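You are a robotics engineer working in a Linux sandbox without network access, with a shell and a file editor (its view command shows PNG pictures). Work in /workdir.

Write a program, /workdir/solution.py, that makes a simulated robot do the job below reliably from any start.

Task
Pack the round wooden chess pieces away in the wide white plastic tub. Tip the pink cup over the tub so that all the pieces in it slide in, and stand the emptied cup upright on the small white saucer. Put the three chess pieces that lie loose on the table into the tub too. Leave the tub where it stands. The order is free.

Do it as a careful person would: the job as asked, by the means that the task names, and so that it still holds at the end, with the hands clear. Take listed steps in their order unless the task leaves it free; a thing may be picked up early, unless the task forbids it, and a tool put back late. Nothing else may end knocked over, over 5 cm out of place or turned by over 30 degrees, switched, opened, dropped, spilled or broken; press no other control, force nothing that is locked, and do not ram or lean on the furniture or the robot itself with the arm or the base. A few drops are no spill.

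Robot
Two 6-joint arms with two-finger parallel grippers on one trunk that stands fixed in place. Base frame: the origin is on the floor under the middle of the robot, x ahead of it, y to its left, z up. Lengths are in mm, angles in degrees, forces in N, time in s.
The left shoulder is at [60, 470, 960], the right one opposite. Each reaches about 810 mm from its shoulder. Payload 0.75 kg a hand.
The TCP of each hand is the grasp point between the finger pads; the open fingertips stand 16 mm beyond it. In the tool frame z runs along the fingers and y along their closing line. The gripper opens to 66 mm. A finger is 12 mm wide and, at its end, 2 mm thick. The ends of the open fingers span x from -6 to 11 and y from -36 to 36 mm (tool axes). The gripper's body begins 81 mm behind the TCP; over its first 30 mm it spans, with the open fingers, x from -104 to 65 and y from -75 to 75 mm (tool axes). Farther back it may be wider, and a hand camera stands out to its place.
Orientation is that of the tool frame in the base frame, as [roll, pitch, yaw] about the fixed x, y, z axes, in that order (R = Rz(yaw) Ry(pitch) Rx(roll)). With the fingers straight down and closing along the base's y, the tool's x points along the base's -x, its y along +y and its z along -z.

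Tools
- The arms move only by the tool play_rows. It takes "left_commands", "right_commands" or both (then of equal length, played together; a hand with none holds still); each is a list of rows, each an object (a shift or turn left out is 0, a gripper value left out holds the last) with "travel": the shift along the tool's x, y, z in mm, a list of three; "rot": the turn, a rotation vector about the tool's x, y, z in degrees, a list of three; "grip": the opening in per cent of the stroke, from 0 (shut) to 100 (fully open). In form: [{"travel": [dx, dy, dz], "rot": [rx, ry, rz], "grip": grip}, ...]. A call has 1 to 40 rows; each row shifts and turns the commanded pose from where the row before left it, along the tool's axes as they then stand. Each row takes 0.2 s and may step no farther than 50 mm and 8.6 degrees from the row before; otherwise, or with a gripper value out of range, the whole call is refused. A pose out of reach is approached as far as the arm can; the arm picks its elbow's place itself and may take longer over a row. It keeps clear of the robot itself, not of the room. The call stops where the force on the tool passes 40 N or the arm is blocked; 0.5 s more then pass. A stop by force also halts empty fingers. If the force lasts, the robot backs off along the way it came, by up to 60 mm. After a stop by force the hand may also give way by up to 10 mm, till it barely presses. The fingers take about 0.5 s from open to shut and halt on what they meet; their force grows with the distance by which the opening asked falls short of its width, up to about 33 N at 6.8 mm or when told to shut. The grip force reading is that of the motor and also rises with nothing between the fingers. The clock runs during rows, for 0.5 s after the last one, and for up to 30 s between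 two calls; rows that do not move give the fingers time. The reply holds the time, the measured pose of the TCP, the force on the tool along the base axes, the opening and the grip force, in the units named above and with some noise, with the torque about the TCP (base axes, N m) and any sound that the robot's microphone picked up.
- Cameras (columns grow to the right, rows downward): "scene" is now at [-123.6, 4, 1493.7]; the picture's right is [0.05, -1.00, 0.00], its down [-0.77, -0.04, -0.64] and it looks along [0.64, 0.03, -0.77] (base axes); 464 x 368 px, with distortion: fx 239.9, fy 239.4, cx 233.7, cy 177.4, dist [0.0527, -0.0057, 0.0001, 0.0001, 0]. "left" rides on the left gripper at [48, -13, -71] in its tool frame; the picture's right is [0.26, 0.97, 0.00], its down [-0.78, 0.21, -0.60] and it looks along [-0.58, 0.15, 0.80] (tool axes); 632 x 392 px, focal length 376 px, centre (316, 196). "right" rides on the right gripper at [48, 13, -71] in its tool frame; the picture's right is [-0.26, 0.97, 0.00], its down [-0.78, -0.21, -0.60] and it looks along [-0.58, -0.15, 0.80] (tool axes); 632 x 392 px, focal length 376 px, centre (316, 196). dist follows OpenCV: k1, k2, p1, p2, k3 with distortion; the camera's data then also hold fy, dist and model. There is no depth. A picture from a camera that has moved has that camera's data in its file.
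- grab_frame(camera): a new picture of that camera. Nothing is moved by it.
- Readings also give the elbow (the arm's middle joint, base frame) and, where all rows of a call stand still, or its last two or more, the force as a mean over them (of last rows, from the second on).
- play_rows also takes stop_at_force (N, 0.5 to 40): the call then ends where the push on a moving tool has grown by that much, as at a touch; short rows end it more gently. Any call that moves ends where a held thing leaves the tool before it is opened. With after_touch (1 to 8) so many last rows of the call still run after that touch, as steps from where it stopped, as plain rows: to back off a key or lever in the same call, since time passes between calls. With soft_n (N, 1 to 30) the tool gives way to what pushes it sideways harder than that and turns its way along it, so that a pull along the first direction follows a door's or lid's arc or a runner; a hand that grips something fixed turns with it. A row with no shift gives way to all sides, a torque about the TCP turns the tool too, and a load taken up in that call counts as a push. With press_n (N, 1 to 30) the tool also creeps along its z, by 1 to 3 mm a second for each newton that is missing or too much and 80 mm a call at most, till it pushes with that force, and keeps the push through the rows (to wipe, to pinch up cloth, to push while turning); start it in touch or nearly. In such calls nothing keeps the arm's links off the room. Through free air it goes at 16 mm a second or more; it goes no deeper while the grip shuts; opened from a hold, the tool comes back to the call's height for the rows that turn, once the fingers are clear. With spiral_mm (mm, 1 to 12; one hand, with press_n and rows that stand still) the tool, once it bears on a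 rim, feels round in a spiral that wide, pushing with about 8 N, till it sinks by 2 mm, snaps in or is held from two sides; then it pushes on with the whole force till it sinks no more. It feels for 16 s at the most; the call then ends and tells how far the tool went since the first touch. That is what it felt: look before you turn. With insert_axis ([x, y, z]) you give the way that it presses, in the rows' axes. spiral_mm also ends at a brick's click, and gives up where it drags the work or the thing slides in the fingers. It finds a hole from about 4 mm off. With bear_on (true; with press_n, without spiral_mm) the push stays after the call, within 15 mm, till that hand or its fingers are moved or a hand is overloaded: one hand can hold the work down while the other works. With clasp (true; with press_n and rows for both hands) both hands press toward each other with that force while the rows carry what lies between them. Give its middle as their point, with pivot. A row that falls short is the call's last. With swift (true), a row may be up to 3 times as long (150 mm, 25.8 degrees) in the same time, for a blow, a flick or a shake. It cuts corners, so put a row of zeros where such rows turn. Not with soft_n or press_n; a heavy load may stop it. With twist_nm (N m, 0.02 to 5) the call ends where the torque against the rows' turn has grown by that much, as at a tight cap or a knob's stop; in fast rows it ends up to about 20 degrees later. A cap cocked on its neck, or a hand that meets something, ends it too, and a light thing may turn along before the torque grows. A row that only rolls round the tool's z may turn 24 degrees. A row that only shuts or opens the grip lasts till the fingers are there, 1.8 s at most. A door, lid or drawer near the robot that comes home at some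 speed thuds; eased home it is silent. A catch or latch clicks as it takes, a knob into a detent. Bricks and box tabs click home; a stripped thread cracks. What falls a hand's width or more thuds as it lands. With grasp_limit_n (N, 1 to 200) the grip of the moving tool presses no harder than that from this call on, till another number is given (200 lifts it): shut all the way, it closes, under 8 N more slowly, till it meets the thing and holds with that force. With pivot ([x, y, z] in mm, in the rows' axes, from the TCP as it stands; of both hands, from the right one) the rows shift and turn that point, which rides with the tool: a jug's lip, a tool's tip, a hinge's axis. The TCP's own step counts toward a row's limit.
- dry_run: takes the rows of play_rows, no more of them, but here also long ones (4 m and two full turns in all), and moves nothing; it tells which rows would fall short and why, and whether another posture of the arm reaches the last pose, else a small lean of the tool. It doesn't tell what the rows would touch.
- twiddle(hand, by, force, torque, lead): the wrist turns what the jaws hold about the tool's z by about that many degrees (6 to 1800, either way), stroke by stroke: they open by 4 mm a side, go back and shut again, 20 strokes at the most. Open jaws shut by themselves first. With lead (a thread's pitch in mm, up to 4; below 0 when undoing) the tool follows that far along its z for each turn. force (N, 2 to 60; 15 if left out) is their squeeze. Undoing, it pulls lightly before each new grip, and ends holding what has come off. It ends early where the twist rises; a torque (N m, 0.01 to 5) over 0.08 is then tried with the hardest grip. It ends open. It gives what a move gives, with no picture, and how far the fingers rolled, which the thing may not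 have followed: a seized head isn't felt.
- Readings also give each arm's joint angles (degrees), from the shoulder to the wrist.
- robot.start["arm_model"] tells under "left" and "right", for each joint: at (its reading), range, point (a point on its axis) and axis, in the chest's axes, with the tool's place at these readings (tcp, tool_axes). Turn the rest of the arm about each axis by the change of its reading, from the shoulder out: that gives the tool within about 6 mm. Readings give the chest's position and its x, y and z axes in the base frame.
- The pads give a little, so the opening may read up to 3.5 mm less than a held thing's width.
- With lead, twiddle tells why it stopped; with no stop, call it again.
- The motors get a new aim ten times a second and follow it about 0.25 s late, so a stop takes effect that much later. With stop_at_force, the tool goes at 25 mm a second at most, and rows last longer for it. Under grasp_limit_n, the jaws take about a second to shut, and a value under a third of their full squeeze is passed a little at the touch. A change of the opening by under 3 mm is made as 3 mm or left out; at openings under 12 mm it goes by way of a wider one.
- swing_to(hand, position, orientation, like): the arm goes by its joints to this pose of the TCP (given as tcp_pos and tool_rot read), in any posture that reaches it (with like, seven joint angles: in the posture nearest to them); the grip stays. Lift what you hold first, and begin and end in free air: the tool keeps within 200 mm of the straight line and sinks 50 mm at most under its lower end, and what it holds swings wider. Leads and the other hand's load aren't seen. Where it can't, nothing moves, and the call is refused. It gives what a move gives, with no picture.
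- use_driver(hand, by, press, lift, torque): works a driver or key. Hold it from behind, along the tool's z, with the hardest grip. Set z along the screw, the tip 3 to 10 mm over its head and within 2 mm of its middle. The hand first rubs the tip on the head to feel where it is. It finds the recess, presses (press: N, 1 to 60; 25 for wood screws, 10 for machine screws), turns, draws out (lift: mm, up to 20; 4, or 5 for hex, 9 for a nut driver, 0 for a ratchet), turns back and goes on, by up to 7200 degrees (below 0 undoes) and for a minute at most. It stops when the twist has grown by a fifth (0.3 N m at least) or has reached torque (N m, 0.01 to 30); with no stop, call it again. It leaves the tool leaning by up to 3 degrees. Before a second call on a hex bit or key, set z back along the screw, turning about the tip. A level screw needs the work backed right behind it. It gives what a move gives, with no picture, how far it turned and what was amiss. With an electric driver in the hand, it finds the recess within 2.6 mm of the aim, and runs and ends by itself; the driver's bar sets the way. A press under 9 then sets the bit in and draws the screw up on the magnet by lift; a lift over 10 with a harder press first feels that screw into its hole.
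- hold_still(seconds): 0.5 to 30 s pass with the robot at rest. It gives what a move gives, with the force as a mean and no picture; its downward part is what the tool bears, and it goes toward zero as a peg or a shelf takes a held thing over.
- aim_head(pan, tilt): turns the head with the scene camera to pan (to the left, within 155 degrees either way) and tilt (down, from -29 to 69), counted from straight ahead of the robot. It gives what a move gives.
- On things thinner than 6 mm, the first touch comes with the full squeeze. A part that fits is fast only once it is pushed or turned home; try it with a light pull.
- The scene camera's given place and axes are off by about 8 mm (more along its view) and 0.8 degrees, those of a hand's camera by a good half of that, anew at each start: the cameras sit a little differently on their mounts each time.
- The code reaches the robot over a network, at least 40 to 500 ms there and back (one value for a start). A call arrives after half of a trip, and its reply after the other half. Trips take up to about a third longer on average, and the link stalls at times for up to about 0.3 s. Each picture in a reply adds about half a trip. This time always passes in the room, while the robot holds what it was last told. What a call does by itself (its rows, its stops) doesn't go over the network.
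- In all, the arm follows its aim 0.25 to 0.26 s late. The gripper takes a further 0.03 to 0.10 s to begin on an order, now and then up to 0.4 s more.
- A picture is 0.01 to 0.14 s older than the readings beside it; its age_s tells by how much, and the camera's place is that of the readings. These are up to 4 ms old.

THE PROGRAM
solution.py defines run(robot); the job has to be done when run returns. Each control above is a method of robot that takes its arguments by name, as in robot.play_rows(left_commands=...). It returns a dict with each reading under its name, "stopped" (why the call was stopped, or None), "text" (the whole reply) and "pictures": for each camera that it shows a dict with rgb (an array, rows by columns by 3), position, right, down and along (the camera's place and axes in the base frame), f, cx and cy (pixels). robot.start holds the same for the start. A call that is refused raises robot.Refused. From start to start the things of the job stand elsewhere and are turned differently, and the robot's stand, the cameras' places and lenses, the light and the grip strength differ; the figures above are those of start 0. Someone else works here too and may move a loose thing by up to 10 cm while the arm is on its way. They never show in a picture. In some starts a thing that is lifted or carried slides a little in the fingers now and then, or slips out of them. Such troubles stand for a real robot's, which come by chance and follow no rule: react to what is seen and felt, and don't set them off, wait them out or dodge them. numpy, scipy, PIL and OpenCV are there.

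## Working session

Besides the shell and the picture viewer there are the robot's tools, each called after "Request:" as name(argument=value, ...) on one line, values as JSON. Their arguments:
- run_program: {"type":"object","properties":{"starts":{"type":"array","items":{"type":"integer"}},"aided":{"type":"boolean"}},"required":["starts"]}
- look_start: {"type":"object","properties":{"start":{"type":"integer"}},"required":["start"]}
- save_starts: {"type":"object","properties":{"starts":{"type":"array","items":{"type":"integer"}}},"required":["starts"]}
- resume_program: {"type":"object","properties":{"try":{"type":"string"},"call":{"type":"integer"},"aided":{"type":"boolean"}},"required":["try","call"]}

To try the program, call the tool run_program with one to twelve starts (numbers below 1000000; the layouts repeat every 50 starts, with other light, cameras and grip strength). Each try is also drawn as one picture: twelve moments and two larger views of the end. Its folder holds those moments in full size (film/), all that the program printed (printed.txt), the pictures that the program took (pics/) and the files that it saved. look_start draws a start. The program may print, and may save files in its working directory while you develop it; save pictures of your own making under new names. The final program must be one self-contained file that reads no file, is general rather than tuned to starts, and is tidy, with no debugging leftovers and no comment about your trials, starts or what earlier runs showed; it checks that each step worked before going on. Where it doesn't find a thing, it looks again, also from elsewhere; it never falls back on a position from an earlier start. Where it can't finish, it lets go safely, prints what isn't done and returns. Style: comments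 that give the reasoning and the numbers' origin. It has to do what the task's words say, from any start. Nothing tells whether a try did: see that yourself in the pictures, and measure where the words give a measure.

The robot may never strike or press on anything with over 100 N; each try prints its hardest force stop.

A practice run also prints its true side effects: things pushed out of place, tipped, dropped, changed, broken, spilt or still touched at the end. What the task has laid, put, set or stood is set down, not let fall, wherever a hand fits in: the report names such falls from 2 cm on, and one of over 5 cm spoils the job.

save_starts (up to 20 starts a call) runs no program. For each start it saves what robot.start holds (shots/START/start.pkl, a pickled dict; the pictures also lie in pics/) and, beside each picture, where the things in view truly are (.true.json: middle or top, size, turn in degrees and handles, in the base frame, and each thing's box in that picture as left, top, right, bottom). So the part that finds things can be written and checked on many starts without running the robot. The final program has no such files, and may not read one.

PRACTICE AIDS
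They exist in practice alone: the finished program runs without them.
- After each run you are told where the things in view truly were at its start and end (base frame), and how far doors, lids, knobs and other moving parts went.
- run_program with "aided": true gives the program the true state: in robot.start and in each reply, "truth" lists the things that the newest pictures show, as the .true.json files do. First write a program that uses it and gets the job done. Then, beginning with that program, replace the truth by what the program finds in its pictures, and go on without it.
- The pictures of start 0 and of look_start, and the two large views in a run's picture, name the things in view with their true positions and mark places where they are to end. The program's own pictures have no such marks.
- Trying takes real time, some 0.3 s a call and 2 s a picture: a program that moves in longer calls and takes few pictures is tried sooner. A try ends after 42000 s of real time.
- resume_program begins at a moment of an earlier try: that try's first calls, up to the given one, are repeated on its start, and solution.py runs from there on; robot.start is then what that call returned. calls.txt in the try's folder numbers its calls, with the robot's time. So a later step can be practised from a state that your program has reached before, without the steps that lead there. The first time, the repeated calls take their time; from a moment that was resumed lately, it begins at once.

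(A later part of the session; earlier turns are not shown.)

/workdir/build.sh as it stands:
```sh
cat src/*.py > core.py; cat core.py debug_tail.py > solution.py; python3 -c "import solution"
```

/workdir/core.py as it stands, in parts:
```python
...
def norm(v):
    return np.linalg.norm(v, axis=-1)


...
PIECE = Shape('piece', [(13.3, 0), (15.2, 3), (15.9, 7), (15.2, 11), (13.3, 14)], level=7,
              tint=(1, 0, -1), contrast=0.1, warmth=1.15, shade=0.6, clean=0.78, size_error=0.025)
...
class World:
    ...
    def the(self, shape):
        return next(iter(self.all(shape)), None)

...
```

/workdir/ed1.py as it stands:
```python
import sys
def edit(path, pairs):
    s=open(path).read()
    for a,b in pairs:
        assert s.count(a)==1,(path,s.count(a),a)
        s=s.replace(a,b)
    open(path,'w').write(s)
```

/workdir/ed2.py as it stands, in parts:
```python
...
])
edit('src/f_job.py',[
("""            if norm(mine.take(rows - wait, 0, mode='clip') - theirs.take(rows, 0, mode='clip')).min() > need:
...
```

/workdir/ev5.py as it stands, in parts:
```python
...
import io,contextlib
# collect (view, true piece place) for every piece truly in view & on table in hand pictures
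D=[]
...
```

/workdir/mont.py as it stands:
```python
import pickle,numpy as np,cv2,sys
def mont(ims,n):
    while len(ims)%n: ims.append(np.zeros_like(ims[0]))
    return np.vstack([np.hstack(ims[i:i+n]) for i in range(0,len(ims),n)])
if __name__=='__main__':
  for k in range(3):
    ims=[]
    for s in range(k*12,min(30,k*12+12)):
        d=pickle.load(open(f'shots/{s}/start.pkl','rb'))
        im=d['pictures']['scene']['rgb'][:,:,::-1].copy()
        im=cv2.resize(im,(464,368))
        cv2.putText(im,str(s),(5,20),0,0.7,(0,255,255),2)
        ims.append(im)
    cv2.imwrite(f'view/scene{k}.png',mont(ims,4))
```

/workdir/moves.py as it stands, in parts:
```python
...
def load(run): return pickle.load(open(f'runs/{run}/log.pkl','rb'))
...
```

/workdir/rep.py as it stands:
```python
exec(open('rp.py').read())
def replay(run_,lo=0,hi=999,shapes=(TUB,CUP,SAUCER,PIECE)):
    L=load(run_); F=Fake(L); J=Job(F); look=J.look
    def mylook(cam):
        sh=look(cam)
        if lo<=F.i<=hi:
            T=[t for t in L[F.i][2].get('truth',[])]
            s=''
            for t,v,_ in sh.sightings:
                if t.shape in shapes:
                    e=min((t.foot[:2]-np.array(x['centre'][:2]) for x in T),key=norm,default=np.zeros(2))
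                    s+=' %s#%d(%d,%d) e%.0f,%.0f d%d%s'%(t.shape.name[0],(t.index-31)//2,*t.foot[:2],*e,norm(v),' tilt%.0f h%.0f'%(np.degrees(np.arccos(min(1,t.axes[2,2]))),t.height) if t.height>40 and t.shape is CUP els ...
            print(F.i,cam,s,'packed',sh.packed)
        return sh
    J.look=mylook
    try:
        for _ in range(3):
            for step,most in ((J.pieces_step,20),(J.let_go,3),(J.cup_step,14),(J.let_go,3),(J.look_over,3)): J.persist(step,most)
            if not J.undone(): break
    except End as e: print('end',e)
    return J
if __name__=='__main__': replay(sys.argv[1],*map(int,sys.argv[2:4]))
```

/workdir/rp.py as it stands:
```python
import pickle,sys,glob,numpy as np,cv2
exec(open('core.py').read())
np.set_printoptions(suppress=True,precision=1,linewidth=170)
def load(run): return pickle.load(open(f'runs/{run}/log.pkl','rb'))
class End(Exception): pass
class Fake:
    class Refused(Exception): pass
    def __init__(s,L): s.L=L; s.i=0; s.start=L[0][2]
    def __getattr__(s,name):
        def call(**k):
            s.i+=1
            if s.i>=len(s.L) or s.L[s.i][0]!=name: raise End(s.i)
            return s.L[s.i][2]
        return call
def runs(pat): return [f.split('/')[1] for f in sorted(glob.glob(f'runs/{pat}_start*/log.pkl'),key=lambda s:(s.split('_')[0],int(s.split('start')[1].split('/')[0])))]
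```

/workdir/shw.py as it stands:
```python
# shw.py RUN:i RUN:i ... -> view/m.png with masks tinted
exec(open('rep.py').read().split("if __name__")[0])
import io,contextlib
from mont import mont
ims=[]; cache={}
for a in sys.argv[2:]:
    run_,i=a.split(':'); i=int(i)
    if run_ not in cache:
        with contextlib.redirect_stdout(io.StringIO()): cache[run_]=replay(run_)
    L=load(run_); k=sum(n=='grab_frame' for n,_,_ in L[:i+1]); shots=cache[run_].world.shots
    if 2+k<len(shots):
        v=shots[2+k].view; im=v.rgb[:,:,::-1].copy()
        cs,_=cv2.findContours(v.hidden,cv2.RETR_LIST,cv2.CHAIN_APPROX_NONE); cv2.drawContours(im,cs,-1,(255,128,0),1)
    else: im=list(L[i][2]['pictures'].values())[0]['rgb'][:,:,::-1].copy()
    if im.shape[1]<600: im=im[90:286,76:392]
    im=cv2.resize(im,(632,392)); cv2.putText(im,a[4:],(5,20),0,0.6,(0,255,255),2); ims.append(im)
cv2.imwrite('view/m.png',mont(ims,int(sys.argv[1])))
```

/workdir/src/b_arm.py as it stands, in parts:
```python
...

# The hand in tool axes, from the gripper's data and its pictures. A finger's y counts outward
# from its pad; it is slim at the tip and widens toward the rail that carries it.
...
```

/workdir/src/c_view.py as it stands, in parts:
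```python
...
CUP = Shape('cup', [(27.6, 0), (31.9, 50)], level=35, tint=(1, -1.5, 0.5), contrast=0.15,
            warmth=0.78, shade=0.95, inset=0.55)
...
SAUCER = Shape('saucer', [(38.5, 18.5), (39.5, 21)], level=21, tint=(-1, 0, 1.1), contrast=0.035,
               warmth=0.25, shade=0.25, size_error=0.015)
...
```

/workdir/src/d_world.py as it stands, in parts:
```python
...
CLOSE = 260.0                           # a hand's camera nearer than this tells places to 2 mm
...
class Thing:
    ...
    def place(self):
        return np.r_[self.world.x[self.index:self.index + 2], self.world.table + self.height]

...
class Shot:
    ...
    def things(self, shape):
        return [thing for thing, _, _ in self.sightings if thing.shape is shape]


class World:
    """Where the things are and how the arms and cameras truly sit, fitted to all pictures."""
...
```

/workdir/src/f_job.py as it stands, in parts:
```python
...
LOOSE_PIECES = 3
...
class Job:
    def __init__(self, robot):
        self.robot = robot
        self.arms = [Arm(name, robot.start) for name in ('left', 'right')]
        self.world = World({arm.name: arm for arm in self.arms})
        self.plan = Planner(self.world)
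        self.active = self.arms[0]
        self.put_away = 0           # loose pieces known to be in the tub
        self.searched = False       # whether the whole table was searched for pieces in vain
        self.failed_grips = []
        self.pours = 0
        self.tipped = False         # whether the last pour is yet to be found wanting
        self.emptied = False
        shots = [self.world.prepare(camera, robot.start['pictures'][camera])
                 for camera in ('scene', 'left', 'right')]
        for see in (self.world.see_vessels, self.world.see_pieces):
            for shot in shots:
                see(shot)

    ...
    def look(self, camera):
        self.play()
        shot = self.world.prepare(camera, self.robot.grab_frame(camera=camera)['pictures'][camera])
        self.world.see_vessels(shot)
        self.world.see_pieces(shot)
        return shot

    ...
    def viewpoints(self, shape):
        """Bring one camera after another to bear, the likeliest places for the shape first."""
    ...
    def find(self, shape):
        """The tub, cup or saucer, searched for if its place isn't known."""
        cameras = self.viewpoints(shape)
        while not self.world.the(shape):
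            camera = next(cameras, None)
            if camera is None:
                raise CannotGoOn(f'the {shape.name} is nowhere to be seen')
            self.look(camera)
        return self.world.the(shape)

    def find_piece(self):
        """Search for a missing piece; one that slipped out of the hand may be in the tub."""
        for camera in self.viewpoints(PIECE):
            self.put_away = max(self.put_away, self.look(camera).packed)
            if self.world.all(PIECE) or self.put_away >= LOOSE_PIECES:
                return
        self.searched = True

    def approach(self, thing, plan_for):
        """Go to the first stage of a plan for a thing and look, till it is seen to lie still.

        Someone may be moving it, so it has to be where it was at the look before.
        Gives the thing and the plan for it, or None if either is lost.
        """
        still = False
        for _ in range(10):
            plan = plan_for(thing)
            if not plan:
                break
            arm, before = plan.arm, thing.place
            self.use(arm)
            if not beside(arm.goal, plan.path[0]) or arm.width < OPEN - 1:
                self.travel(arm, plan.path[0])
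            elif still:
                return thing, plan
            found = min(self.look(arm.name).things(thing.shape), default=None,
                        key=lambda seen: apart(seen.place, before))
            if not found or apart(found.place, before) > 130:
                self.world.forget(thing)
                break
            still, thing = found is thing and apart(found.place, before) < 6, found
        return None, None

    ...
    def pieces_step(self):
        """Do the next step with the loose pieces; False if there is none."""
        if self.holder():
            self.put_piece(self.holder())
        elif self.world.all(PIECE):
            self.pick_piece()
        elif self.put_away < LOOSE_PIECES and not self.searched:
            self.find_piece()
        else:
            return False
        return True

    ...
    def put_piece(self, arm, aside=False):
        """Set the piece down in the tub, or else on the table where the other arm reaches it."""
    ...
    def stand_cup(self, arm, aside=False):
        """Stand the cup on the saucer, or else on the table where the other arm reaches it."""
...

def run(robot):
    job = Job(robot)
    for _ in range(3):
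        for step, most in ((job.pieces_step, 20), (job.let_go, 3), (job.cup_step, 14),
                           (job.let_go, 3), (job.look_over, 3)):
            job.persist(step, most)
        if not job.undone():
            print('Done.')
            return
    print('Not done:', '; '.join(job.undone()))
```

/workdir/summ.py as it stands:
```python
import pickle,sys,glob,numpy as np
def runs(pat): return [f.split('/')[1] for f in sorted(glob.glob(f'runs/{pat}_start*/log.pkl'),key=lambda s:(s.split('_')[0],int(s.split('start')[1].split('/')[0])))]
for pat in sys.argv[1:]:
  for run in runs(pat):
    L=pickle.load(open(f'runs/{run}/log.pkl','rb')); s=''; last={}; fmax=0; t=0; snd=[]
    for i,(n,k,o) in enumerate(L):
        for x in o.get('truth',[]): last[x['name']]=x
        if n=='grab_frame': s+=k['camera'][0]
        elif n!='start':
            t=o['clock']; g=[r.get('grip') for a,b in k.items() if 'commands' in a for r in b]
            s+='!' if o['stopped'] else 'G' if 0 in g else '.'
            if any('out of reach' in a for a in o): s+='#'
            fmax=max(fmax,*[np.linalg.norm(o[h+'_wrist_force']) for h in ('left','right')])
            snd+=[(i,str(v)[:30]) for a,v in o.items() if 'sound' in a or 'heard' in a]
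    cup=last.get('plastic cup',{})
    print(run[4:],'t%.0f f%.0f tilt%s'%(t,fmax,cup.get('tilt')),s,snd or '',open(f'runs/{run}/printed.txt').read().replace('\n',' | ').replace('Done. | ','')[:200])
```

```bash
cd /workdir && cat > ed3.py <<'E'
from ed1 import edit
edit('src/f_job.py',[
("""        self.searched = False       # whether the whole table was searched for pieces in vain
        self.failed_grips = []
""","""        self.given_up = set()       # the shapes for which the whole table was searched in vain
        self.failed_grips = []      # the closing lines of the attempts since the last good pick
"""),
("""        self.emptied = False
        shots""","""        self.emptied = False        # whether the cup was seen to be empty
        shots"""),
("""        cameras = self.viewpoints(shape)
        while not self.world.the(shape):
            camera = next(cameras, None)
            if camera is None:
                raise""","""        cameras = self.viewpoints(shape)
        while not self.world.the(shape):
            camera = shape not in self.given_up and next(cameras, None)
            if not camera:
                self.given_up.add(shape)
                raise"""),
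("""        self.searched = True
""","""        self.given_up.add(PIECE)
"""),
("""        elif self.put_away < LOOSE_PIECES and not self.searched:
""","""        elif self.put_away < LOOSE_PIECES and PIECE not in self.given_up:
"""),
("""                    self.tipped = False
                    return None
""","""                    self.tipped = False
                    return
"""),
("""        self.look(arm.name)
        return None
""","""        self.look(arm.name)
"""),
("""            if not plan:
                return self.stand_cup(arm, aside=True)
            carry""","""            if not plan:
                self.stand_cup(arm, aside=True)
                return
            carry"""),
("""            if not plan:
                return self.stand_cup(arm, aside=True)
            if not beside""","""            if not plan:
                self.stand_cup(arm, aside=True)
                return
            if not beside"""),
("""            if not plan:
                return self.put_piece(arm, aside=True)
""","""            if not plan:
                self.put_piece(arm, aside=True)
                return
"""),
("""def run(robot):
    job = Job(robot)
    for _ in range(3):
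""","""def run(robot):
    job = Job(robot)
    for _ in range(3):      # the later rounds mend what the last look finds amiss
"""),
])
E
python3 ed3.py && sh build.sh && cat > unused.py <<'E'
import ast,collections
src=open('core.py').read(); T=ast.parse(src)
loads=collections.Counter(); 
for n in ast.walk(T):
    if isinstance(n,ast.Name) and isinstance(n.ctx,ast.Load): loads[n.id]+=1
    if isinstance(n,ast.Attribute) and isinstance(n.ctx,ast.Load): loads[n.attr]+=1
for n in ast.walk(T):
    if isinstance(n,(ast.FunctionDef,ast.ClassDef)) and not loads[n.name] and not n.name.startswith('__'): print('def',n.name)
    if isinstance(n,ast.Attribute) and isinstance(n.ctx,ast.Store) and not loads[n.attr]: print('attr',n.attr,n.lineno)
for n in T.body:
    if isinstance(n,ast.Assign):
        for t in ast.walk(n):
            if isinstance(t,ast.Name) and isinstance(t.ctx,ast.Store) and not loads[t.id]: print('global',t.id)
for f in ast.walk(T):
    if isinstance(f,ast.FunctionDef):
        l={n.id for n in ast.walk(f) if isinstance(n,ast.Name) and isinstance(n.ctx,ast.Load)}
        s={n.id for n in ast.walk(f) if isinstance(n,ast.Name) and isinstance(n.ctx,ast.Store)}|{a.arg for a in f.args.args}
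        u=s-l-{'_','self'}
        if u: print(f.name,u)
E
python3 unused.py; awk 'length>100 {print FILENAME":"FNR": "length}' core.py; grep -n -i -E "trial|earlier|start [0-9]|run [0-9]|debug|todo" core.py
```

```text
def run
```

Request:
run_program(starts=[120,121,122,123,124,125,126,127,128,129,161,162], aided=true)

```text
start 120: the program ran to its end; ended at 60 s after 37 calls; force stops 0; side effects: none; picture: runs/019_start120/film.png
truly, at the start (base frame, mm): plastic cup middle [400.0, 150.0, 755.0], turned 90.0 degrees; coconut basin middle [491.0, -50.0, 760.0], turned -79.0 degrees; red adviser chess piece middle [400.0, 150.0, 755.0], turned 90.0 degrees; red elephant chess piece middle [400.0, 150.0, 741.0], turned 90.0 degrees; dipping dish middle [240.0, 109.0, 741.0], turned 167.0 degrees; black general chess piece middle [411.0, -236.0, 737.0], turned -151.0 degrees; black elephant chess piece middle [278.0, -85.0, 737.0], turned -24.0 degrees; red horse chess piece middle [325.0, -157.0, 737.0], turned 139.0 degrees
truly, at the end (base frame, mm): plastic cup middle [240.0, 108.0, 767.0], turned 63.0 degrees; coconut basin middle [491.0, -50.0, 760.0], turned -79.0 degrees; red adviser chess piece middle [451.0, -8.0, 749.0], turned -121.0 degrees; red elephant chess piece middle [440.0, -63.0, 749.0], turned -40.0 degrees; dipping dish middle [241.0, 109.0, 741.0], turned 167.0 degrees; black general chess piece middle [465.0, -30.0, 741.0], turned -124.0 degrees; black elephant chess piece middle [485.0, -89.0, 741.0], turned -85.0 degrees; red horse chess piece middle [524.0, -54.0, 741.0], turned -115.0 degrees
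Done.

start 121: the program ran to its end; ended at 60 s after 38 calls; force stops 0; side effects: none; picture: runs/019_start121/film.png
truly, at the start (base frame, mm): plastic cup middle [450.0, 250.0, 755.0], turned 90.0 degrees; coconut basin middle [563.0, 39.0, 760.0], turned 88.0 degrees; red adviser chess piece middle [450.0, 250.0, 755.0], turned 90.0 degrees; red elephant chess piece middle [450.0, 250.0, 741.0], turned 90.0 degrees; dipping dish middle [252.0, 141.0, 741.0], turned 50.0 degrees; black general chess piece middle [521.0, -231.0, 737.0], turned -13.0 degrees; black elephant chess piece middle [324.0, -127.0, 737.0], turned 119.0 degrees; red horse chess piece middle [253.0, 38.0, 737.0], turned -62.0 degrees
truly, at the end (base frame, mm): plastic cup middle [252.0, 142.0, 768.0], turned 51.0 degrees; coconut basin middle [563.0, 39.0, 760.0], turned 88.0 degrees; red adviser chess piece middle [507.0, 90.0, 751.0], turned 8.0 degrees; red elephant chess piece middle [587.0, 110.0, 751.0], turned 103.0 degrees; dipping dish middle [252.0, 142.0, 741.0], turned 50.0 degrees; black general chess piece middle [540.0, 22.0, 755.0], turned 12.0 degrees; black elephant chess piece middle [540.0, 20.0, 741.0], turned 134.0 degrees; red horse chess piece middle [550.0, 66.0, 741.0], turned 57.0 degrees
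Done.

start 122: the program ran to its end; ended at 62 s after 44 calls; force stops 0; side effects: none; picture: runs/019_start122/film.png
truly, at the start (base frame, mm): plastic cup middle [500.0, 300.0, 755.0], turned 90.0 degrees; coconut basin middle [603.0, 98.0, 760.0], turned 105.0 degrees; red adviser chess piece middle [500.0, 300.0, 755.0], turned 90.0 degrees; dipping dish middle [381.0, 297.0, 741.0], turned 35.0 degrees; black general chess piece middle [568.0, -207.0, 737.0], turned 136.0 degrees; black elephant chess piece middle [326.0, -65.0, 737.0], turned 79.0 degrees; red horse chess piece middle [404.0, 89.0, 737.0], turned 133.0 degrees
truly, at the end (base frame, mm): plastic cup middle [380.0, 297.0, 768.0], turned 106.0 degrees; coconut basin middle [604.0, 98.0, 760.0], turned 105.0 degrees; red adviser chess piece middle [603.0, 154.0, 741.0], turned 12.0 degrees; red elephant chess piece middle [584.0, 101.0, 741.0], turned -66.0 degrees; dipping dish middle [380.0, 296.0, 741.0], turned 34.0 degrees; black general chess piece middle [590.0, 69.0, 741.0], turned -172.0 degrees; black elephant chess piece middle [550.0, 116.0, 741.0], turned 153.0 degrees; red horse chess piece middle [632.0, 79.0, 741.0], turned -175.0 degrees
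Done.

start 123: the program ran to its end; ended at 54 s after 42 calls; force stops 0; side effects: none; picture: runs/019_start123/film.png
truly, at the start (base frame, mm): plastic cup middle [450.0, 250.0, 755.0], turned 90.0 degrees; coconut basin middle [580.0, 50.0, 760.0], turned 90.0 degrees; red adviser chess piece middle [450.0, 250.0, 755.0], turned 90.0 degrees; red elephant chess piece middle [450.0, 250.0, 741.0], turned 90.0 degrees; dipping dish middle [327.0, 91.0, 741.0], turned 161.0 degrees; black general chess piece middle [383.0, -186.0, 737.0], turned 75.0 degrees; black elephant chess piece middle [266.0, -135.0, 737.0], turned -165.0 degrees; red horse chess piece middle [443.0, -75.0, 737.0], turned 173.0 degrees
truly, at the end (base frame, mm): plastic cup middle [325.0, 92.0, 768.0], turned 74.0 degrees; coconut basin middle [580.0, 50.0, 760.0], turned 90.0 degrees; red adviser chess piece middle [532.0, 38.0, 741.0], turned 74.0 degrees; red elephant chess piece middle [568.0, 34.0, 749.0], turned 98.0 degrees; dipping dish middle [325.0, 92.0, 741.0], turned 161.0 degrees; black general chess piece middle [611.0, 61.0, 741.0], turned 172.0 degrees; black elephant chess piece middle [552.0, 103.0, 741.0], turned 157.0 degrees; red horse chess piece middle [597.0, 20.0, 741.0], turned 176.0 degrees
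Done.

start 124: the program ran to its end; ended at 55 s after 41 calls; force stops 0; side effects: none; picture: runs/019_start124/film.png
truly, at the start (base frame, mm): plastic cup middle [450.0, 150.0, 755.0], turned 90.0 degrees; coconut basin middle [580.0, -50.0, 760.0], turned 90.0 degrees; red adviser chess piece middle [450.0, 150.0, 755.0], turned 90.0 degrees; red elephant chess piece middle [450.0, 150.0, 741.0], turned 90.0 degrees; dipping dish middle [236.0, 3.0, 741.0], turned 165.0 degrees; black general chess piece middle [517.0, -237.0, 737.0], turned 86.0 degrees; black elephant chess piece middle [251.0, -196.0, 737.0], turned -85.0 degrees; red horse chess piece middle [406.0, -149.0, 737.0], turned 162.0 degrees
truly, at the end (base frame, mm): plastic cup middle [236.0, 5.0, 768.0], turned 78.0 degrees; coconut basin middle [580.0, -50.0, 760.0], turned 90.0 degrees; red adviser chess piece middle [533.0, -7.0, 749.0], turned 40.0 degrees; red elephant chess piece middle [530.0, -39.0, 749.0], turned 6.0 degrees; dipping dish middle [236.0, 5.0, 741.0], turned 165.0 degrees; black general chess piece middle [563.0, -77.0, 741.0], turned -4.0 degrees; black elephant chess piece middle [614.0, -53.0, 741.0], turned -78.0 degrees; red horse chess piece middle [570.0, -39.0, 741.0], turned 176.0 degrees
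Done.

start 125: the program ran to its end; ended at 51 s after 36 calls; force stops 0; side effects: none; picture: runs/019_start125/film.png
truly, at the start (base frame, mm): plastic cup middle [500.0, 200.0, 755.0], turned 90.0 degrees; coconut basin middle [593.0, -12.0, 760.0], turned 165.0 degrees; red adviser chess piece middle [500.0, 200.0, 755.0], turned 90.0 degrees; dipping dish middle [321.0, 50.0, 741.0], turned -54.0 degrees; black general chess piece middle [582.0, -202.0, 737.0], turned 65.0 degrees; black elephant chess piece middle [345.0, -173.0, 737.0], turned -72.0 degrees; red horse chess piece middle [369.0, -76.0, 737.0], turned 150.0 degrees
truly, at the end (base frame, mm): plastic cup middle [321.0, 51.0, 768.0], turned 77.0 degrees; coconut basin middle [593.0, -12.0, 760.0], turned 165.0 degrees; red adviser chess piece middle [554.0, 14.0, 741.0], turned -3.0 degrees; red elephant chess piece middle [536.0, -22.0, 741.0], turned 93.0 degrees; dipping dish middle [321.0, 51.0, 741.0], turned -54.0 degrees; black general chess piece middle [574.0, -29.0, 769.0], turned 115.0 degrees; black elephant chess piece middle [568.0, -20.0, 741.0], turned 7.0 degrees; red horse chess piece middle [566.0, -33.0, 755.0], turned 89.0 degrees
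Done.

start 126: the program ran to its end; ended at 61 s after 39 calls; force stops 0; side effects: none; picture: runs/019_start126/film.png
truly, at the start (base frame, mm): plastic cup middle [500.0, 100.0, 755.0], turned 90.0 degrees; coconut basin middle [630.0, -100.0, 760.0], turned 90.0 degrees; red adviser chess piece middle [500.0, 100.0, 755.0], turned 90.0 degrees; dipping dish middle [313.0, 21.0, 741.0], turned 119.0 degrees; black general chess piece middle [485.0, -279.0, 737.0], turned -18.0 degrees; black elephant chess piece middle [356.0, -117.0, 737.0], turned 131.0 degrees; red horse chess piece middle [486.0, 15.0, 737.0], turned 49.0 degrees
truly, at the end (base frame, mm): plastic cup middle [316.0, 21.0, 767.0], turned 135.0 degrees; coconut basin middle [628.0, -101.0, 760.0], turned 90.0 degrees; red adviser chess piece middle [570.0, -110.0, 741.0], turned -34.0 degrees; red elephant chess piece middle [597.0, -85.0, 741.0], turned 25.0 degrees; dipping dish middle [316.0, 21.0, 741.0], turned 121.0 degrees; black general chess piece middle [629.0, -70.0, 741.0], turned -9.0 degrees; black elephant chess piece middle [600.0, -120.0, 741.0], turned -53.0 degrees; red horse chess piece middle [681.0, -106.0, 741.0], turned -178.0 degrees
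Done.

start 127: the program ran to its end; ended at 63 s after 40 calls; force stops 0; side effects: none; picture: runs/019_start127/film.png
truly, at the start (base frame, mm): plastic cup middle [450.0, 250.0, 755.0], turned 90.0 degrees; coconut basin middle [561.0, -2.0, 760.0], turned -1.0 degrees; red adviser chess piece middle [450.0, 250.0, 755.0], turned 90.0 degrees; dipping dish middle [271.0, 238.0, 741.0], turned 174.0 degrees; black general chess piece middle [594.0, -205.0, 737.0], turned -158.0 degrees; black elephant chess piece middle [301.0, -168.0, 737.0], turned 165.0 degrees; red horse chess piece middle [355.0, -3.0, 737.0], turned -177.0 degrees; folding table middle [500.0, 50.0, 365.0], turned 90.0 degrees
truly, at the end (base frame, mm): plastic cup middle [269.0, 240.0, 767.0], turned 114.0 degrees; coconut basin middle [561.0, -2.0, 760.0], turned -1.0 degrees; red adviser chess piece middle [541.0, 54.0, 741.0], turned -58.0 degrees; red elephant chess piece middle [510.0, -12.0, 741.0], turned -159.0 degrees; dipping dish middle [269.0, 240.0, 741.0], turned 170.0 degrees; black general chess piece middle [591.0, 16.0, 741.0], turned 20.0 degrees; black elephant chess piece middle [544.0, -25.0, 741.0], turned 0.0 degrees; red horse chess piece middle [544.0, 22.0, 741.0], turned -99.0 degrees
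Done.

start 128: the program ran to its end; ended at 59 s after 38 calls; force stops 0; side effects: none; picture: runs/019_start128/film.png
truly, at the start (base frame, mm): plastic cup middle [400.0, 200.0, 755.0], turned 90.0 degrees; coconut basin middle [530.0, 0.0, 760.0], turned 90.0 degrees; red adviser chess piece middle [400.0, 200.0, 755.0], turned 90.0 degrees; red elephant chess piece middle [400.0, 200.0, 741.0], turned 90.0 degrees; dipping dish middle [286.0, 54.0, 741.0], turned -76.0 degrees; black general chess piece middle [429.0, -186.0, 737.0], turned -79.0 degrees; black elephant chess piece middle [251.0, -42.0, 737.0], turned -146.0 degrees; red horse chess piece middle [366.0, 17.0, 737.0], turned -107.0 degrees
truly, at the end (base frame, mm): plastic cup middle [284.0, 53.0, 767.0], turned 90.0 degrees; coconut basin middle [529.0, 0.0, 760.0], turned 90.0 degrees; red adviser chess piece middle [476.0, 23.0, 741.0], turned 63.0 degrees; red elephant chess piece middle [552.0, -20.0, 749.0], turned -25.0 degrees; dipping dish middle [284.0, 53.0, 741.0], turned -78.0 degrees; black general chess piece middle [510.0, -36.0, 741.0], turned -131.0 degrees; black elephant chess piece middle [559.0, 12.0, 741.0], turned 150.0 degrees; red horse chess piece middle [513.0, 31.0, 741.0], turned -3.0 degrees
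Done.

start 129: the program ran to its end; ended at 51 s after 38 calls; force stops 0; side effects: none; picture: runs/019_start129/film.png
truly, at the start (base frame, mm): plastic cup middle [450.0, 250.0, 755.0], turned 90.0 degrees; coconut basin middle [545.0, 48.0, 760.0], turned 10.0 degrees; red adviser chess piece middle [450.0, 250.0, 755.0], turned 90.0 degrees; dipping dish middle [335.0, 228.0, 741.0], turned -78.0 degrees; black general chess piece middle [469.0, -193.0, 737.0], turned 24.0 degrees; black elephant chess piece middle [274.0, -27.0, 737.0], turned -151.0 degrees; red horse chess piece middle [332.0, -61.0, 737.0], turned -23.0 degrees
truly, at the end (base frame, mm): plastic cup middle [336.0, 227.0, 767.0], turned 47.0 degrees; coconut basin middle [545.0, 48.0, 760.0], turned 11.0 degrees; red adviser chess piece middle [490.0, 69.0, 741.0], turned 87.0 degrees; red elephant chess piece middle [494.0, 18.0, 749.0], turned -97.0 degrees; dipping dish middle [336.0, 227.0, 741.0], turned -77.0 degrees; black general chess piece middle [535.0, 24.0, 741.0], turned 31.0 degrees; black elephant chess piece middle [522.0, 77.0, 741.0], turned -140.0 degrees; red horse chess piece middle [562.0, 75.0, 741.0], turned 31.0 degrees
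Done.

start 161: the program ran to its end; ended at 57 s after 38 calls; force stops 0; side effects: none; picture: runs/019_start161/film.png
truly, at the start (base frame, mm): plastic cup middle [500.0, 200.0, 755.0], turned 90.0 degrees; coconut basin middle [580.0, -2.0, 760.0], turned 89.0 degrees; red adviser chess piece middle [500.0, 200.0, 755.0], turned 90.0 degrees; dipping dish middle [297.0, 134.0, 741.0], turned 134.0 degrees; black general chess piece middle [487.0, -212.0, 737.0], turned 1.0 degrees; black elephant chess piece middle [347.0, -175.0, 737.0], turned -175.0 degrees; red horse chess piece middle [326.0, -93.0, 737.0], turned -143.0 degrees
truly, at the end (base frame, mm): plastic cup middle [295.0, 134.0, 767.0], turned 55.0 degrees; coconut basin middle [580.0, -2.0, 760.0], turned 89.0 degrees; red adviser chess piece middle [534.0, 39.0, 749.0], turned 24.0 degrees; red elephant chess piece middle [522.0, 8.0, 741.0], turned 113.0 degrees; dipping dish middle [295.0, 134.0, 741.0], turned 134.0 degrees; black general chess piece middle [571.0, -27.0, 755.0], turned 73.0 degrees; black elephant chess piece middle [571.0, -28.0, 741.0], turned -177.0 degrees; red horse chess piece middle [568.0, 7.0, 741.0], turned -126.0 degrees
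Done.

start 162: the program ran to its end; ended at 95 s after 98 calls; force stops 0; side effects: harm booked: melted (ice block, law home: 0.0 to 0.0306); picture: runs/019_start162/film.png
truly, at the start (base frame, mm): plastic cup middle [500.0, -300.0, 755.0], turned -90.0 degrees; coconut basin middle [370.0, -100.0, 760.0], turned -90.0 degrees; red adviser chess piece middle [500.0, -300.0, 755.0], turned -90.0 degrees; dipping dish middle [703.0, -293.0, 741.0], turned -126.0 degrees; black general chess piece middle [416.0, 106.0, 737.0], turned 142.0 degrees; black elephant chess piece middle [502.0, 78.0, 737.0], turned -75.0 degrees; red horse chess piece middle [569.0, 27.0, 737.0], turned 163.0 degrees; detergent tablet middle [230.0, -140.0, 743.0], turned -90.0 degrees; detergent tablet middle [230.0, -100.0, 743.0], turned -90.0 degrees; detergent tablet tray middle [230.0, -100.0, 737.0], turned -90.0 degrees; detergent tablet middle [230.0, -60.0, 743.0], turned -90.0 degrees
truly, at the end (base frame, mm): plastic cup middle [691.0, -307.0, 769.0], turned -176.0 degrees; coconut basin middle [370.0, -101.0, 760.0], turned -90.0 degrees; red adviser chess piece middle [391.0, -158.0, 749.0], turned -85.0 degrees; red elephant chess piece middle [350.0, -158.0, 749.0], turned 82.0 degrees; dipping dish middle [691.0, -308.0, 741.0], turned -134.0 degrees; black general chess piece middle [351.0, -71.0, 741.0], turned 167.0 degrees; black elephant chess piece middle [343.0, -114.0, 741.0], turned -67.0 degrees; red horse chess piece middle [398.0, -98.0, 741.0], turned 140.0 degrees; detergent tablet middle [230.0, -140.0, 743.0], turned -90.0 degrees; detergent tablet middle [230.0, -100.0, 743.0], turned -90.0 degrees; detergent tablet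 tray middle [230.0, -100.0, 737.0], turned -90.0 degrees; detergent tablet middle [230.0, -60.0, 743.0], turned -90.0 degrees
Stuck: no hand gets at the cup
Stuck: no hand gets at the cup
Stuck: no hand gets at the cup
Not done: the cup is not seen to stand upright on the saucer
```

```bash
cd /workdir && python3 summ.py 019 | cut -c1-170; python3 moves.py 019_start162 | sed -n 22,70p | cut -c1-210; python3 rep.py 019_start162 20 70 | cut -c1-200
```

```text
start120 t59 f33 tilt5 .rG.rl..rG.r..rG.rl..l.lG.l.rsl..l.sl  
start121 t59 f24 tilt0 .lG.l..lG.lr..rrG.r..l.lG.lr.rsl..l.sl  
start122 t61 f30 tilt1 .l.llG.lr..lG.lr..rG..lG.l..l.lG.lr.rl..l.sl  
start123 t54 f25 tilt1 .lG.lr..lG.lr..rG..lG.lr..l.lG.lr.rl..l.sl  
start124 t54 f29 tilt1 .r.rG.rl..rrG.r..rG.rl..l.lG.lr.rsl..l.sl  
start125 t50 f30 tilt1 .rG.r..rG.rl..rG.r..l.lG.lr.rl..l.sl  
start126 t60 f36 tilt1 .rG.r..r.rG.rl..rG.rl..r.rG.rl.lr..r.sr  
start127 t62 f28 tilt0 .llG.l..rG.r..r.rG.rl..l.lG.lr.rsl..l.sl  
start128 t58 f27 tilt0 .rrG.r..llG.l..lG.lr..llG.lr.rsl..l.sl  
start129 t50 f29 tilt1 .lG.lr..lG.lr..rG.rl..l.lG.lr.rl..l.sl  
start161 t56 f26 tilt1 .llG.l..rG.rl..rG.rl..l.lG.l.rsl..l.sl  
start162 t94 f32 tilt25 .llG.lr..lG.lr..lG.lr..r.rG.rl.lsr..r.rG.lsr..r.rs.r.rG.lsr..rs.slr.l.l.rs.r.s.rs.r.s.rs.r.ssrsrsr  Stuck: no hand gets at the cup | Stuck: no han
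20 grab left |  
21 grab right |  
22 play {'l': 4} t23.8 L[390 -96 748] w44 R[ 328 -403 1010] w66  | red horse [398 -98 741] 
23 play {'l': 13, 'r': 13} t27.0 L[ 336  402 1008] w66 R[ 656 -312  849] w66  |  
24 grab right |  
25 play {'r': 3} t28.3 L[ 334  404 1008] w66 R[ 498 -346  822] w66  |  
26 grab right |  
27 play {'r': 6} t31.0 L[ 333  404 1007] w66 R[ 486 -294  754] w58  | cup [ 496 -300  755] ; red adviser [ 497 -300  755] ; red elephant [ 497 -300  741] 
28 play {'r': 11} t33.8 L[ 333  405 1007] w66 R[ 363 -103  857] w58  | cup [ 370 -103  860] tilt1 ; red adviser [ 371 -102  859] tilt1 ; red elephant [ 371 -102  845] tilt1 
29 grab right |  
30 grab left |  
31 play {'r': 37} t42.1 L[ 333  405 1007] w66 R[ 696 -280  804] w57  | cup [ 700 -293  810] tilt6 ; red adviser [ 391 -158  749] tilt90 ; red elephant [ 350 -158  749] tilt90 
32 grab left |  
33 grab scene |  
34 grab right |  
35 play {'r': 2} t43.6 L[ 333  405 1007] w66 R[ 696 -282  769] w57  | cup [ 700 -293  774] 
36 play {'r': 9} t46.4 L[ 332  405 1007] w66 R[ 660 -317  836] w66  | cup [ 689 -300  767] ; dish [ 689 -300  741] 
37 grab right |  
38 play {'r': 1} t47.3 L[ 332  405 1007] w66 R[ 645 -324  832] w66  |  
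39 grab right |  
40 play {'r': 6} t49.9 L[ 332  405 1007] w66 R[ 682 -287  768] w58  |  
41 play {'r': 4} t51.8 L[ 332  405 1007] w66 R[ 680 -287  808] w58  | cup [ 686 -298  808] tilt1 ; dish [ 687 -298  741] 
42 grab left |  
43 grab scene |  
44 grab right |  
45 play {'r': 3} t53.6 L[ 332  405 1007] w66 R[ 696 -282  776] w58  | cup [ 703 -293  776] tilt1 ; dish [ 689 -297  745] tilt10 
46 play {'r': 9} t56.2 L[ 332  406 1008] w66 R[ 658 -317  842] w66  | cup [ 688 -300  767] tilt20 ; dish [ 689 -299  741] 
47 grab right |  
48 play {'r': 16} t60.2 L[ 332  406 1008] w66 R[ 629 -281  844] w66  |  
49 grab right |  
50 grab scene |  
51 play {'r': 3} t61.7 L[ 332  406 1008] w66 R[ 646 -319 1016] w66  |  
52 grab right |  
53 play {'r': 2} t63.0 L[ 332  406 1008] w66 R[ 636 -279  846] w66  |  
54 grab right |  
55 play {'r': 7} t66.2 L[ 332  406 1008] w66 R[ 687 -296  775] w57  | cup [ 691 -308  768] tilt8 ; dish [ 692 -307  741] 
56 play {'r': 4} t67.5 L[ 332  406 1008] w66 R[ 686 -299  818] w57  | cup [ 690 -311  811] tilt8 ; dish [ 691 -309  741] 
57 grab left |  
58 grab scene |  
59 grab right |  
60 play {'r': 4} t69.6 L[ 332  406 1008] w66 R[ 699 -284  783] w57  | cup [ 703 -294  777] 
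61 play {'r': 9} t72.2 L[ 332  406 1008] w66 R[ 647 -276  849] w66  | cup [ 691 -307  769] tilt25 
62 grab right |  
63 grab scene |  
64 play {'r': 7} t74.5 L[ 332  406 1008] w66 R[ 334 -407 1011] w66  |  
65 grab scene |  
66 grab left |  
67 grab right |  
68 play {'l': 3} t76.2 L[222 209 894] w66 R[ 331 -408 1010] w66  |  
20 left  packed 1
21 right  t#0(370,-98) e0,1 d440 c#1(500,-297) e0,2 d388 packed 1
24 right  s#2(704,-290) e1,2 d189 packed 0
26 right  c#1(499,-297) e-0,2 d149 packed 0
29 right  packed 0
30 left  t#0(369,-97) e-1,2 d616 packed 0
32 left  t#0(369,-97) e-1,3 d619 packed 0
33 scene  t#0(369,-97) e-1,3 d875 packed 0
34 right  packed 0
37 right  c#6(689,-296) e1,4 d144 tilt1 h47 packed 0
39 right  c#6(689,-297) e0,2 d147 tilt2 h47 packed 0
42 left  t#0(369,-97) e-1,3 d619 packed 0
43 scene  t#0(368,-97) e-1,3 d875 packed 0
44 right  packed 0
47 right  c#7(690,-293) e1,5 d148 tilt15 h47 packed 0
49 right  packed 0
50 scene  t#0(368,-97) e-1,3 d875 packed 0
52 right  c#8(682,-302) e-6,-2 d328 tilt0 h47 packed 0
54 right  c#8(686,-306) e-2,-7 d151 tilt4 h47 packed 0
57 left  t#0(368,-97) e-1,3 d621 packed 0
58 scene  t#0(368,-97) e-1,3 d876 packed 0
59 right  packed 0
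62 right  packed 0
63 scene  t#0(368,-97) e-1,3 d875 packed 0
65 scene  t#0(368,-97) e-1,3 d875 packed 0
66 left  t#0(368,-97) e-1,3 d621 packed 0
67 right  t#0(368,-97) e-1,3 d445 packed 1
69 left  t#0(368,-97) e-1,4 d448 packed 0
Stuck: no hand gets at the cup
Stuck: no hand gets at the cup
Stuck: no hand gets at the cup
```

View /workdir/runs/019_start162/film.png

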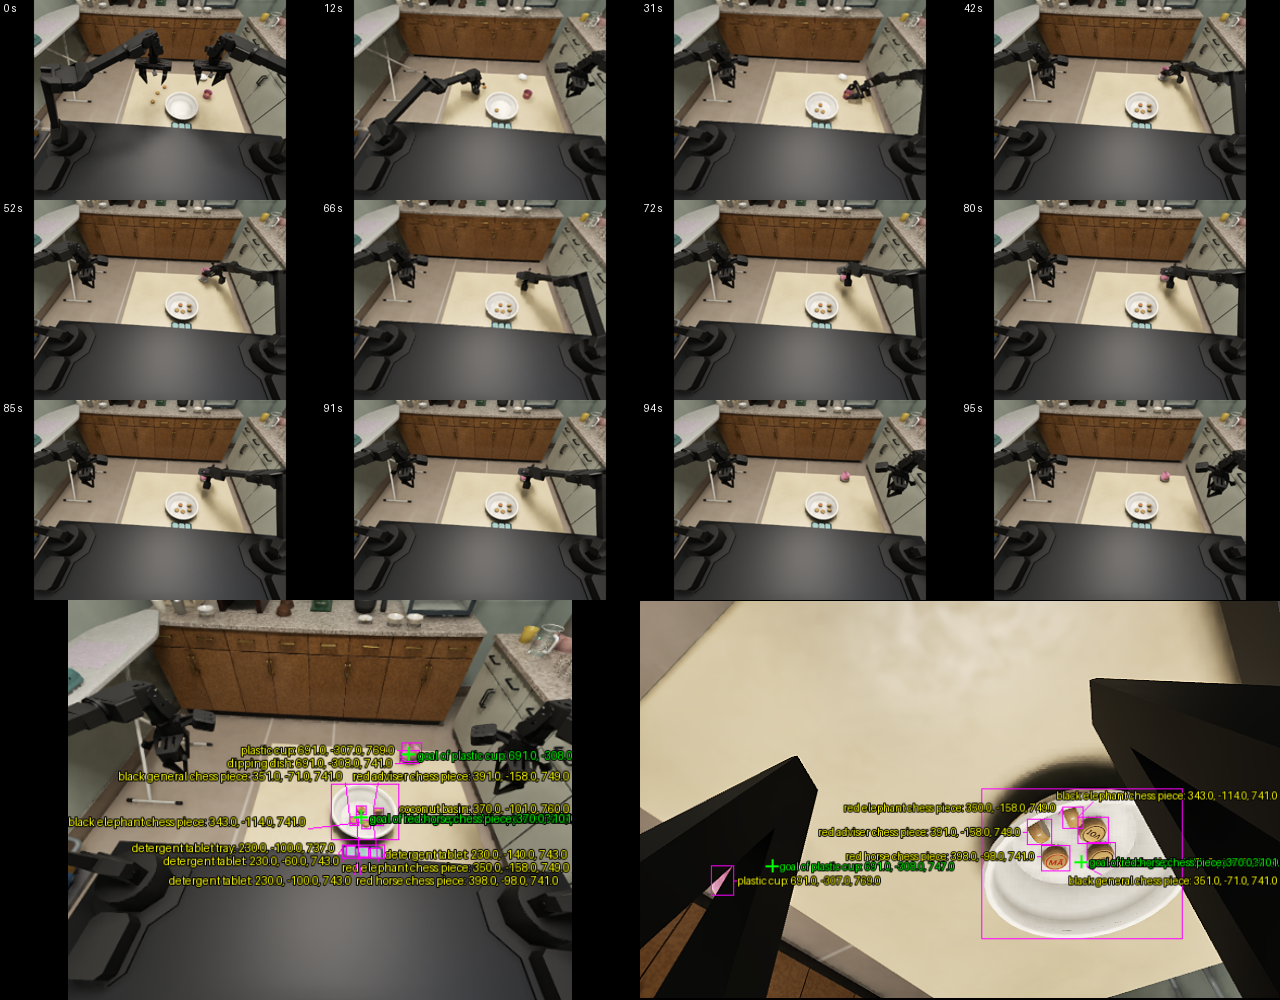

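```bash
cd /workdir && python3 shw.py 2 019_start162:34 019_start162:37 019_start162:39 019_start162:44 019_start162:47 019_start162:62 && python3 - <<'E'
import pickle,numpy as np
np.set_printoptions(suppress=True,precision=1,linewidth=170)
L=pickle.load(open('runs/019_start162/log.pkl','rb'))
for i in (34,35,36,37):
    n,k,o=L[i]
    print(i,n,[(t['name'],t['centre'],t.get('turn'),t.get('tilt')) for t in o.get('truth',[]) if 'cup' in t['name'] or 'dish' in t['name']])
    if n=='play_rows':
        print({a:b for a,b in k.items() if 'commands' not in a}, o['clock'],o['right_tcp_pos'],o['right_tool_rot'],o['right_joint angles'])
        for r in k['right_commands']: print('   ',np.array(r['travel']),np.array(r['rot']),r.get('grip'))
print([t for t in L[37][2]['truth'] if 'cup' in t['name']])
E
```

```text
34 grab_frame [('plastic cup', [701.0, -294.0, 810.0], None, 6), ('dipping dish', [703.0, -293.0, 741.0], None, 0)]
35 play_rows [('plastic cup', [700.0, -293.0, 774.0], None, 0), ('dipping dish', [703.0, -293.0, 741.0], None, 0)]
{} 43.6 [696.7, -282.0, 769.4] [178.1, -39.3, 45.2] [10.7, 58.8, 0.0, 59.2, 37.7, 32.8, 119.3]
    [-14.2  -7.   15.4] [ 1.  -3.  -0.4] None
    [-10.7   2.   11.4] [-0.4 -2.7  0.1] None
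36 play_rows [('plastic cup', [689.0, -300.0, 767.0], None, 0), ('dipping dish', [689.0, -300.0, 741.0], None, 0)]
{} 46.4 [660.1, -317.6, 836.3] [178.8, -38.9, 44.8] [7.5, 43.6, 0.0, 75.3, 40.1, 34.5, 114.7]
    [-5.2  2.2  8.2] [-0.2  0.3 -0.4] None
    [0. 0. 0.] [0. 0. 0.] None
    [0. 0. 0.] [0. 0. 0.] 100
    [ 12.4   3.9 -13.2] [-0.9  1.4  0. ] None
    [ -7.6   0.3 -14.4] [ 0.2  0.  -0.1] None
    [ -8.5  -0.5 -14.9] [ 0.1 -0.  -0. ] None
    [ -9.5  -1.3 -15.4] [-0.  -0.1  0. ] None
    [ 19.6   0.1 -25.3] [ 0.5 -0.4  0.1] None
    [ 18.7   1.5 -26.6] [-0.4 -0.2  0.1] None
37 grab_frame [('plastic cup', [689.0, -300.0, 767.0], None, 0), ('dipping dish', [689.0, -300.0, 741.0], None, 0)]
[{'name': 'plastic cup', 'centre': [689.0, -300.0, 767.0], 'size': [64.0, 64.0, 50.0], 'yaw': -141.0, 'tilt': 0, 'foot_top_z': [742.0, 792.0]}]
```

View /workdir/view/m.png

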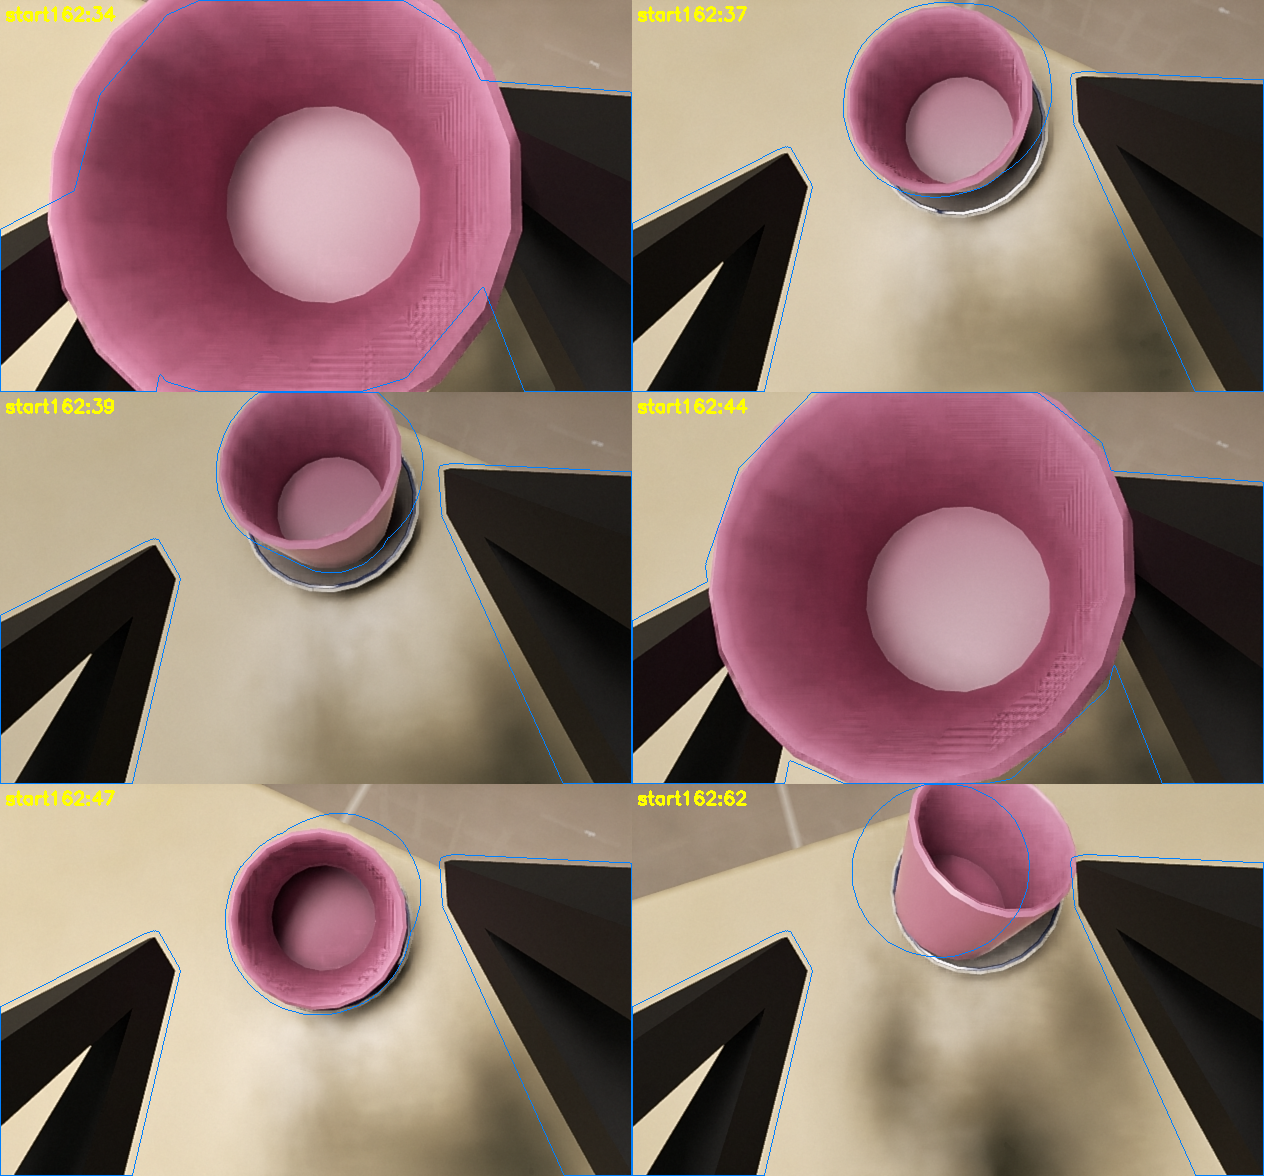

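```bash
cd /workdir && cat > h1.py <<'E'
exec(open('rep.py').read().split("if __name__")[0])
import io,contextlib
from multiprocessing import Pool
def one(run_):
    out=[]
    rec=World.record
    L=load(run_)
    def record(self,shot,s,thing=None):
        rec(self,shot,s,thing)
        if s.shape is CUP and norm(s.vector)<CLOSE:
            i=[j for j,(n,k,o) in enumerate(L) if any(p is shot.picture for p in o.get('pictures',{}).values())][0]
            T={t['name']:t for j in range(i+1) for t in L[j][2].get('truth',[])}
            c=T['plastic cup']; d=T['dipping dish']
            out.append([run_,i,c['centre'][2]-755,c['tilt'],s.place[2]-self.table-CUP.level,s.settled[2]-self.table-CUP.level,s.good,s.seen,shot,np.hypot(*np.subtract(c['centre'],d['centre'])[:2])])
    World.record=record
    g=globals(); old=g['load']; g['load']=lambda r:L
    with contextlib.redirect_stdout(io.StringIO()): replay(run_)
    World.record=rec; g['load']=old
    for o in out: o[8]=len(o[8].things(SAUCER))
    return out
if __name__=='__main__':
    R=sum([runs(p) for p in sys.argv[1:]],[])
    with Pool(4) as P: res=sum(P.map(one,R),[])
    for on in (0,1):
        A=[r for r in res if (r[2]>6)==on]; h=np.array([r[4] for r in A])
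        print('on saucer' if on else 'on table',len(A),'h mean %.1f sd %.1f min %.1f max %.1f'%(h.mean(),h.std(),h.min(),h.max()),'saucer seen',sum(r[8] for r in A),'label ok',sum((r[5]>6)==on for r in A),'max off %.1f'%max(r[9] for r in A))
        for r in sorted(A,key=lambda r:r[4]*(1 if on else -1))[:4]: print('  ',r[0],r[1],np.array(r[2:]))
E
nproc; time python3 h1.py 015 016 019
```

```text
2
on table 51 h mean -0.3 sd 2.4 min -9.9 max 3.7 saucer seen 15 label ok 51 max off 259.6
   015_start53 22 [  0.    0.    3.7   0.    1.    0.3   1.  144.5]
   019_start125 23 [  0.    0.    3.    0.    1.    1.    0.  233.5]
   015_start57 36 [  0.    0.    3.   -0.    1.    1.    0.  145.6]
   015_start58 23 [  0.    0.    2.6   0.    1.    0.9   0.  209.5]
on saucer 39 h mean 13.3 sd 1.6 min 9.7 max 17.0 saucer seen 35 label ok 37 max off 1.4
   016_start60 34 [12.   0.   9.7 12.   0.9  1.   1.   0. ]
   019_start128 35 [12.   0.  10.4 12.   0.9  1.   1.   0. ]
   016_start67 34 [12.   0.  10.6 12.   1.   0.9  1.   0. ]
   015_start23 38 [13.   1.  11.6 12.   0.8  1.   1.   0. ]
real	0m41.902s
user	1m18.879s
sys	0m1.526s
```

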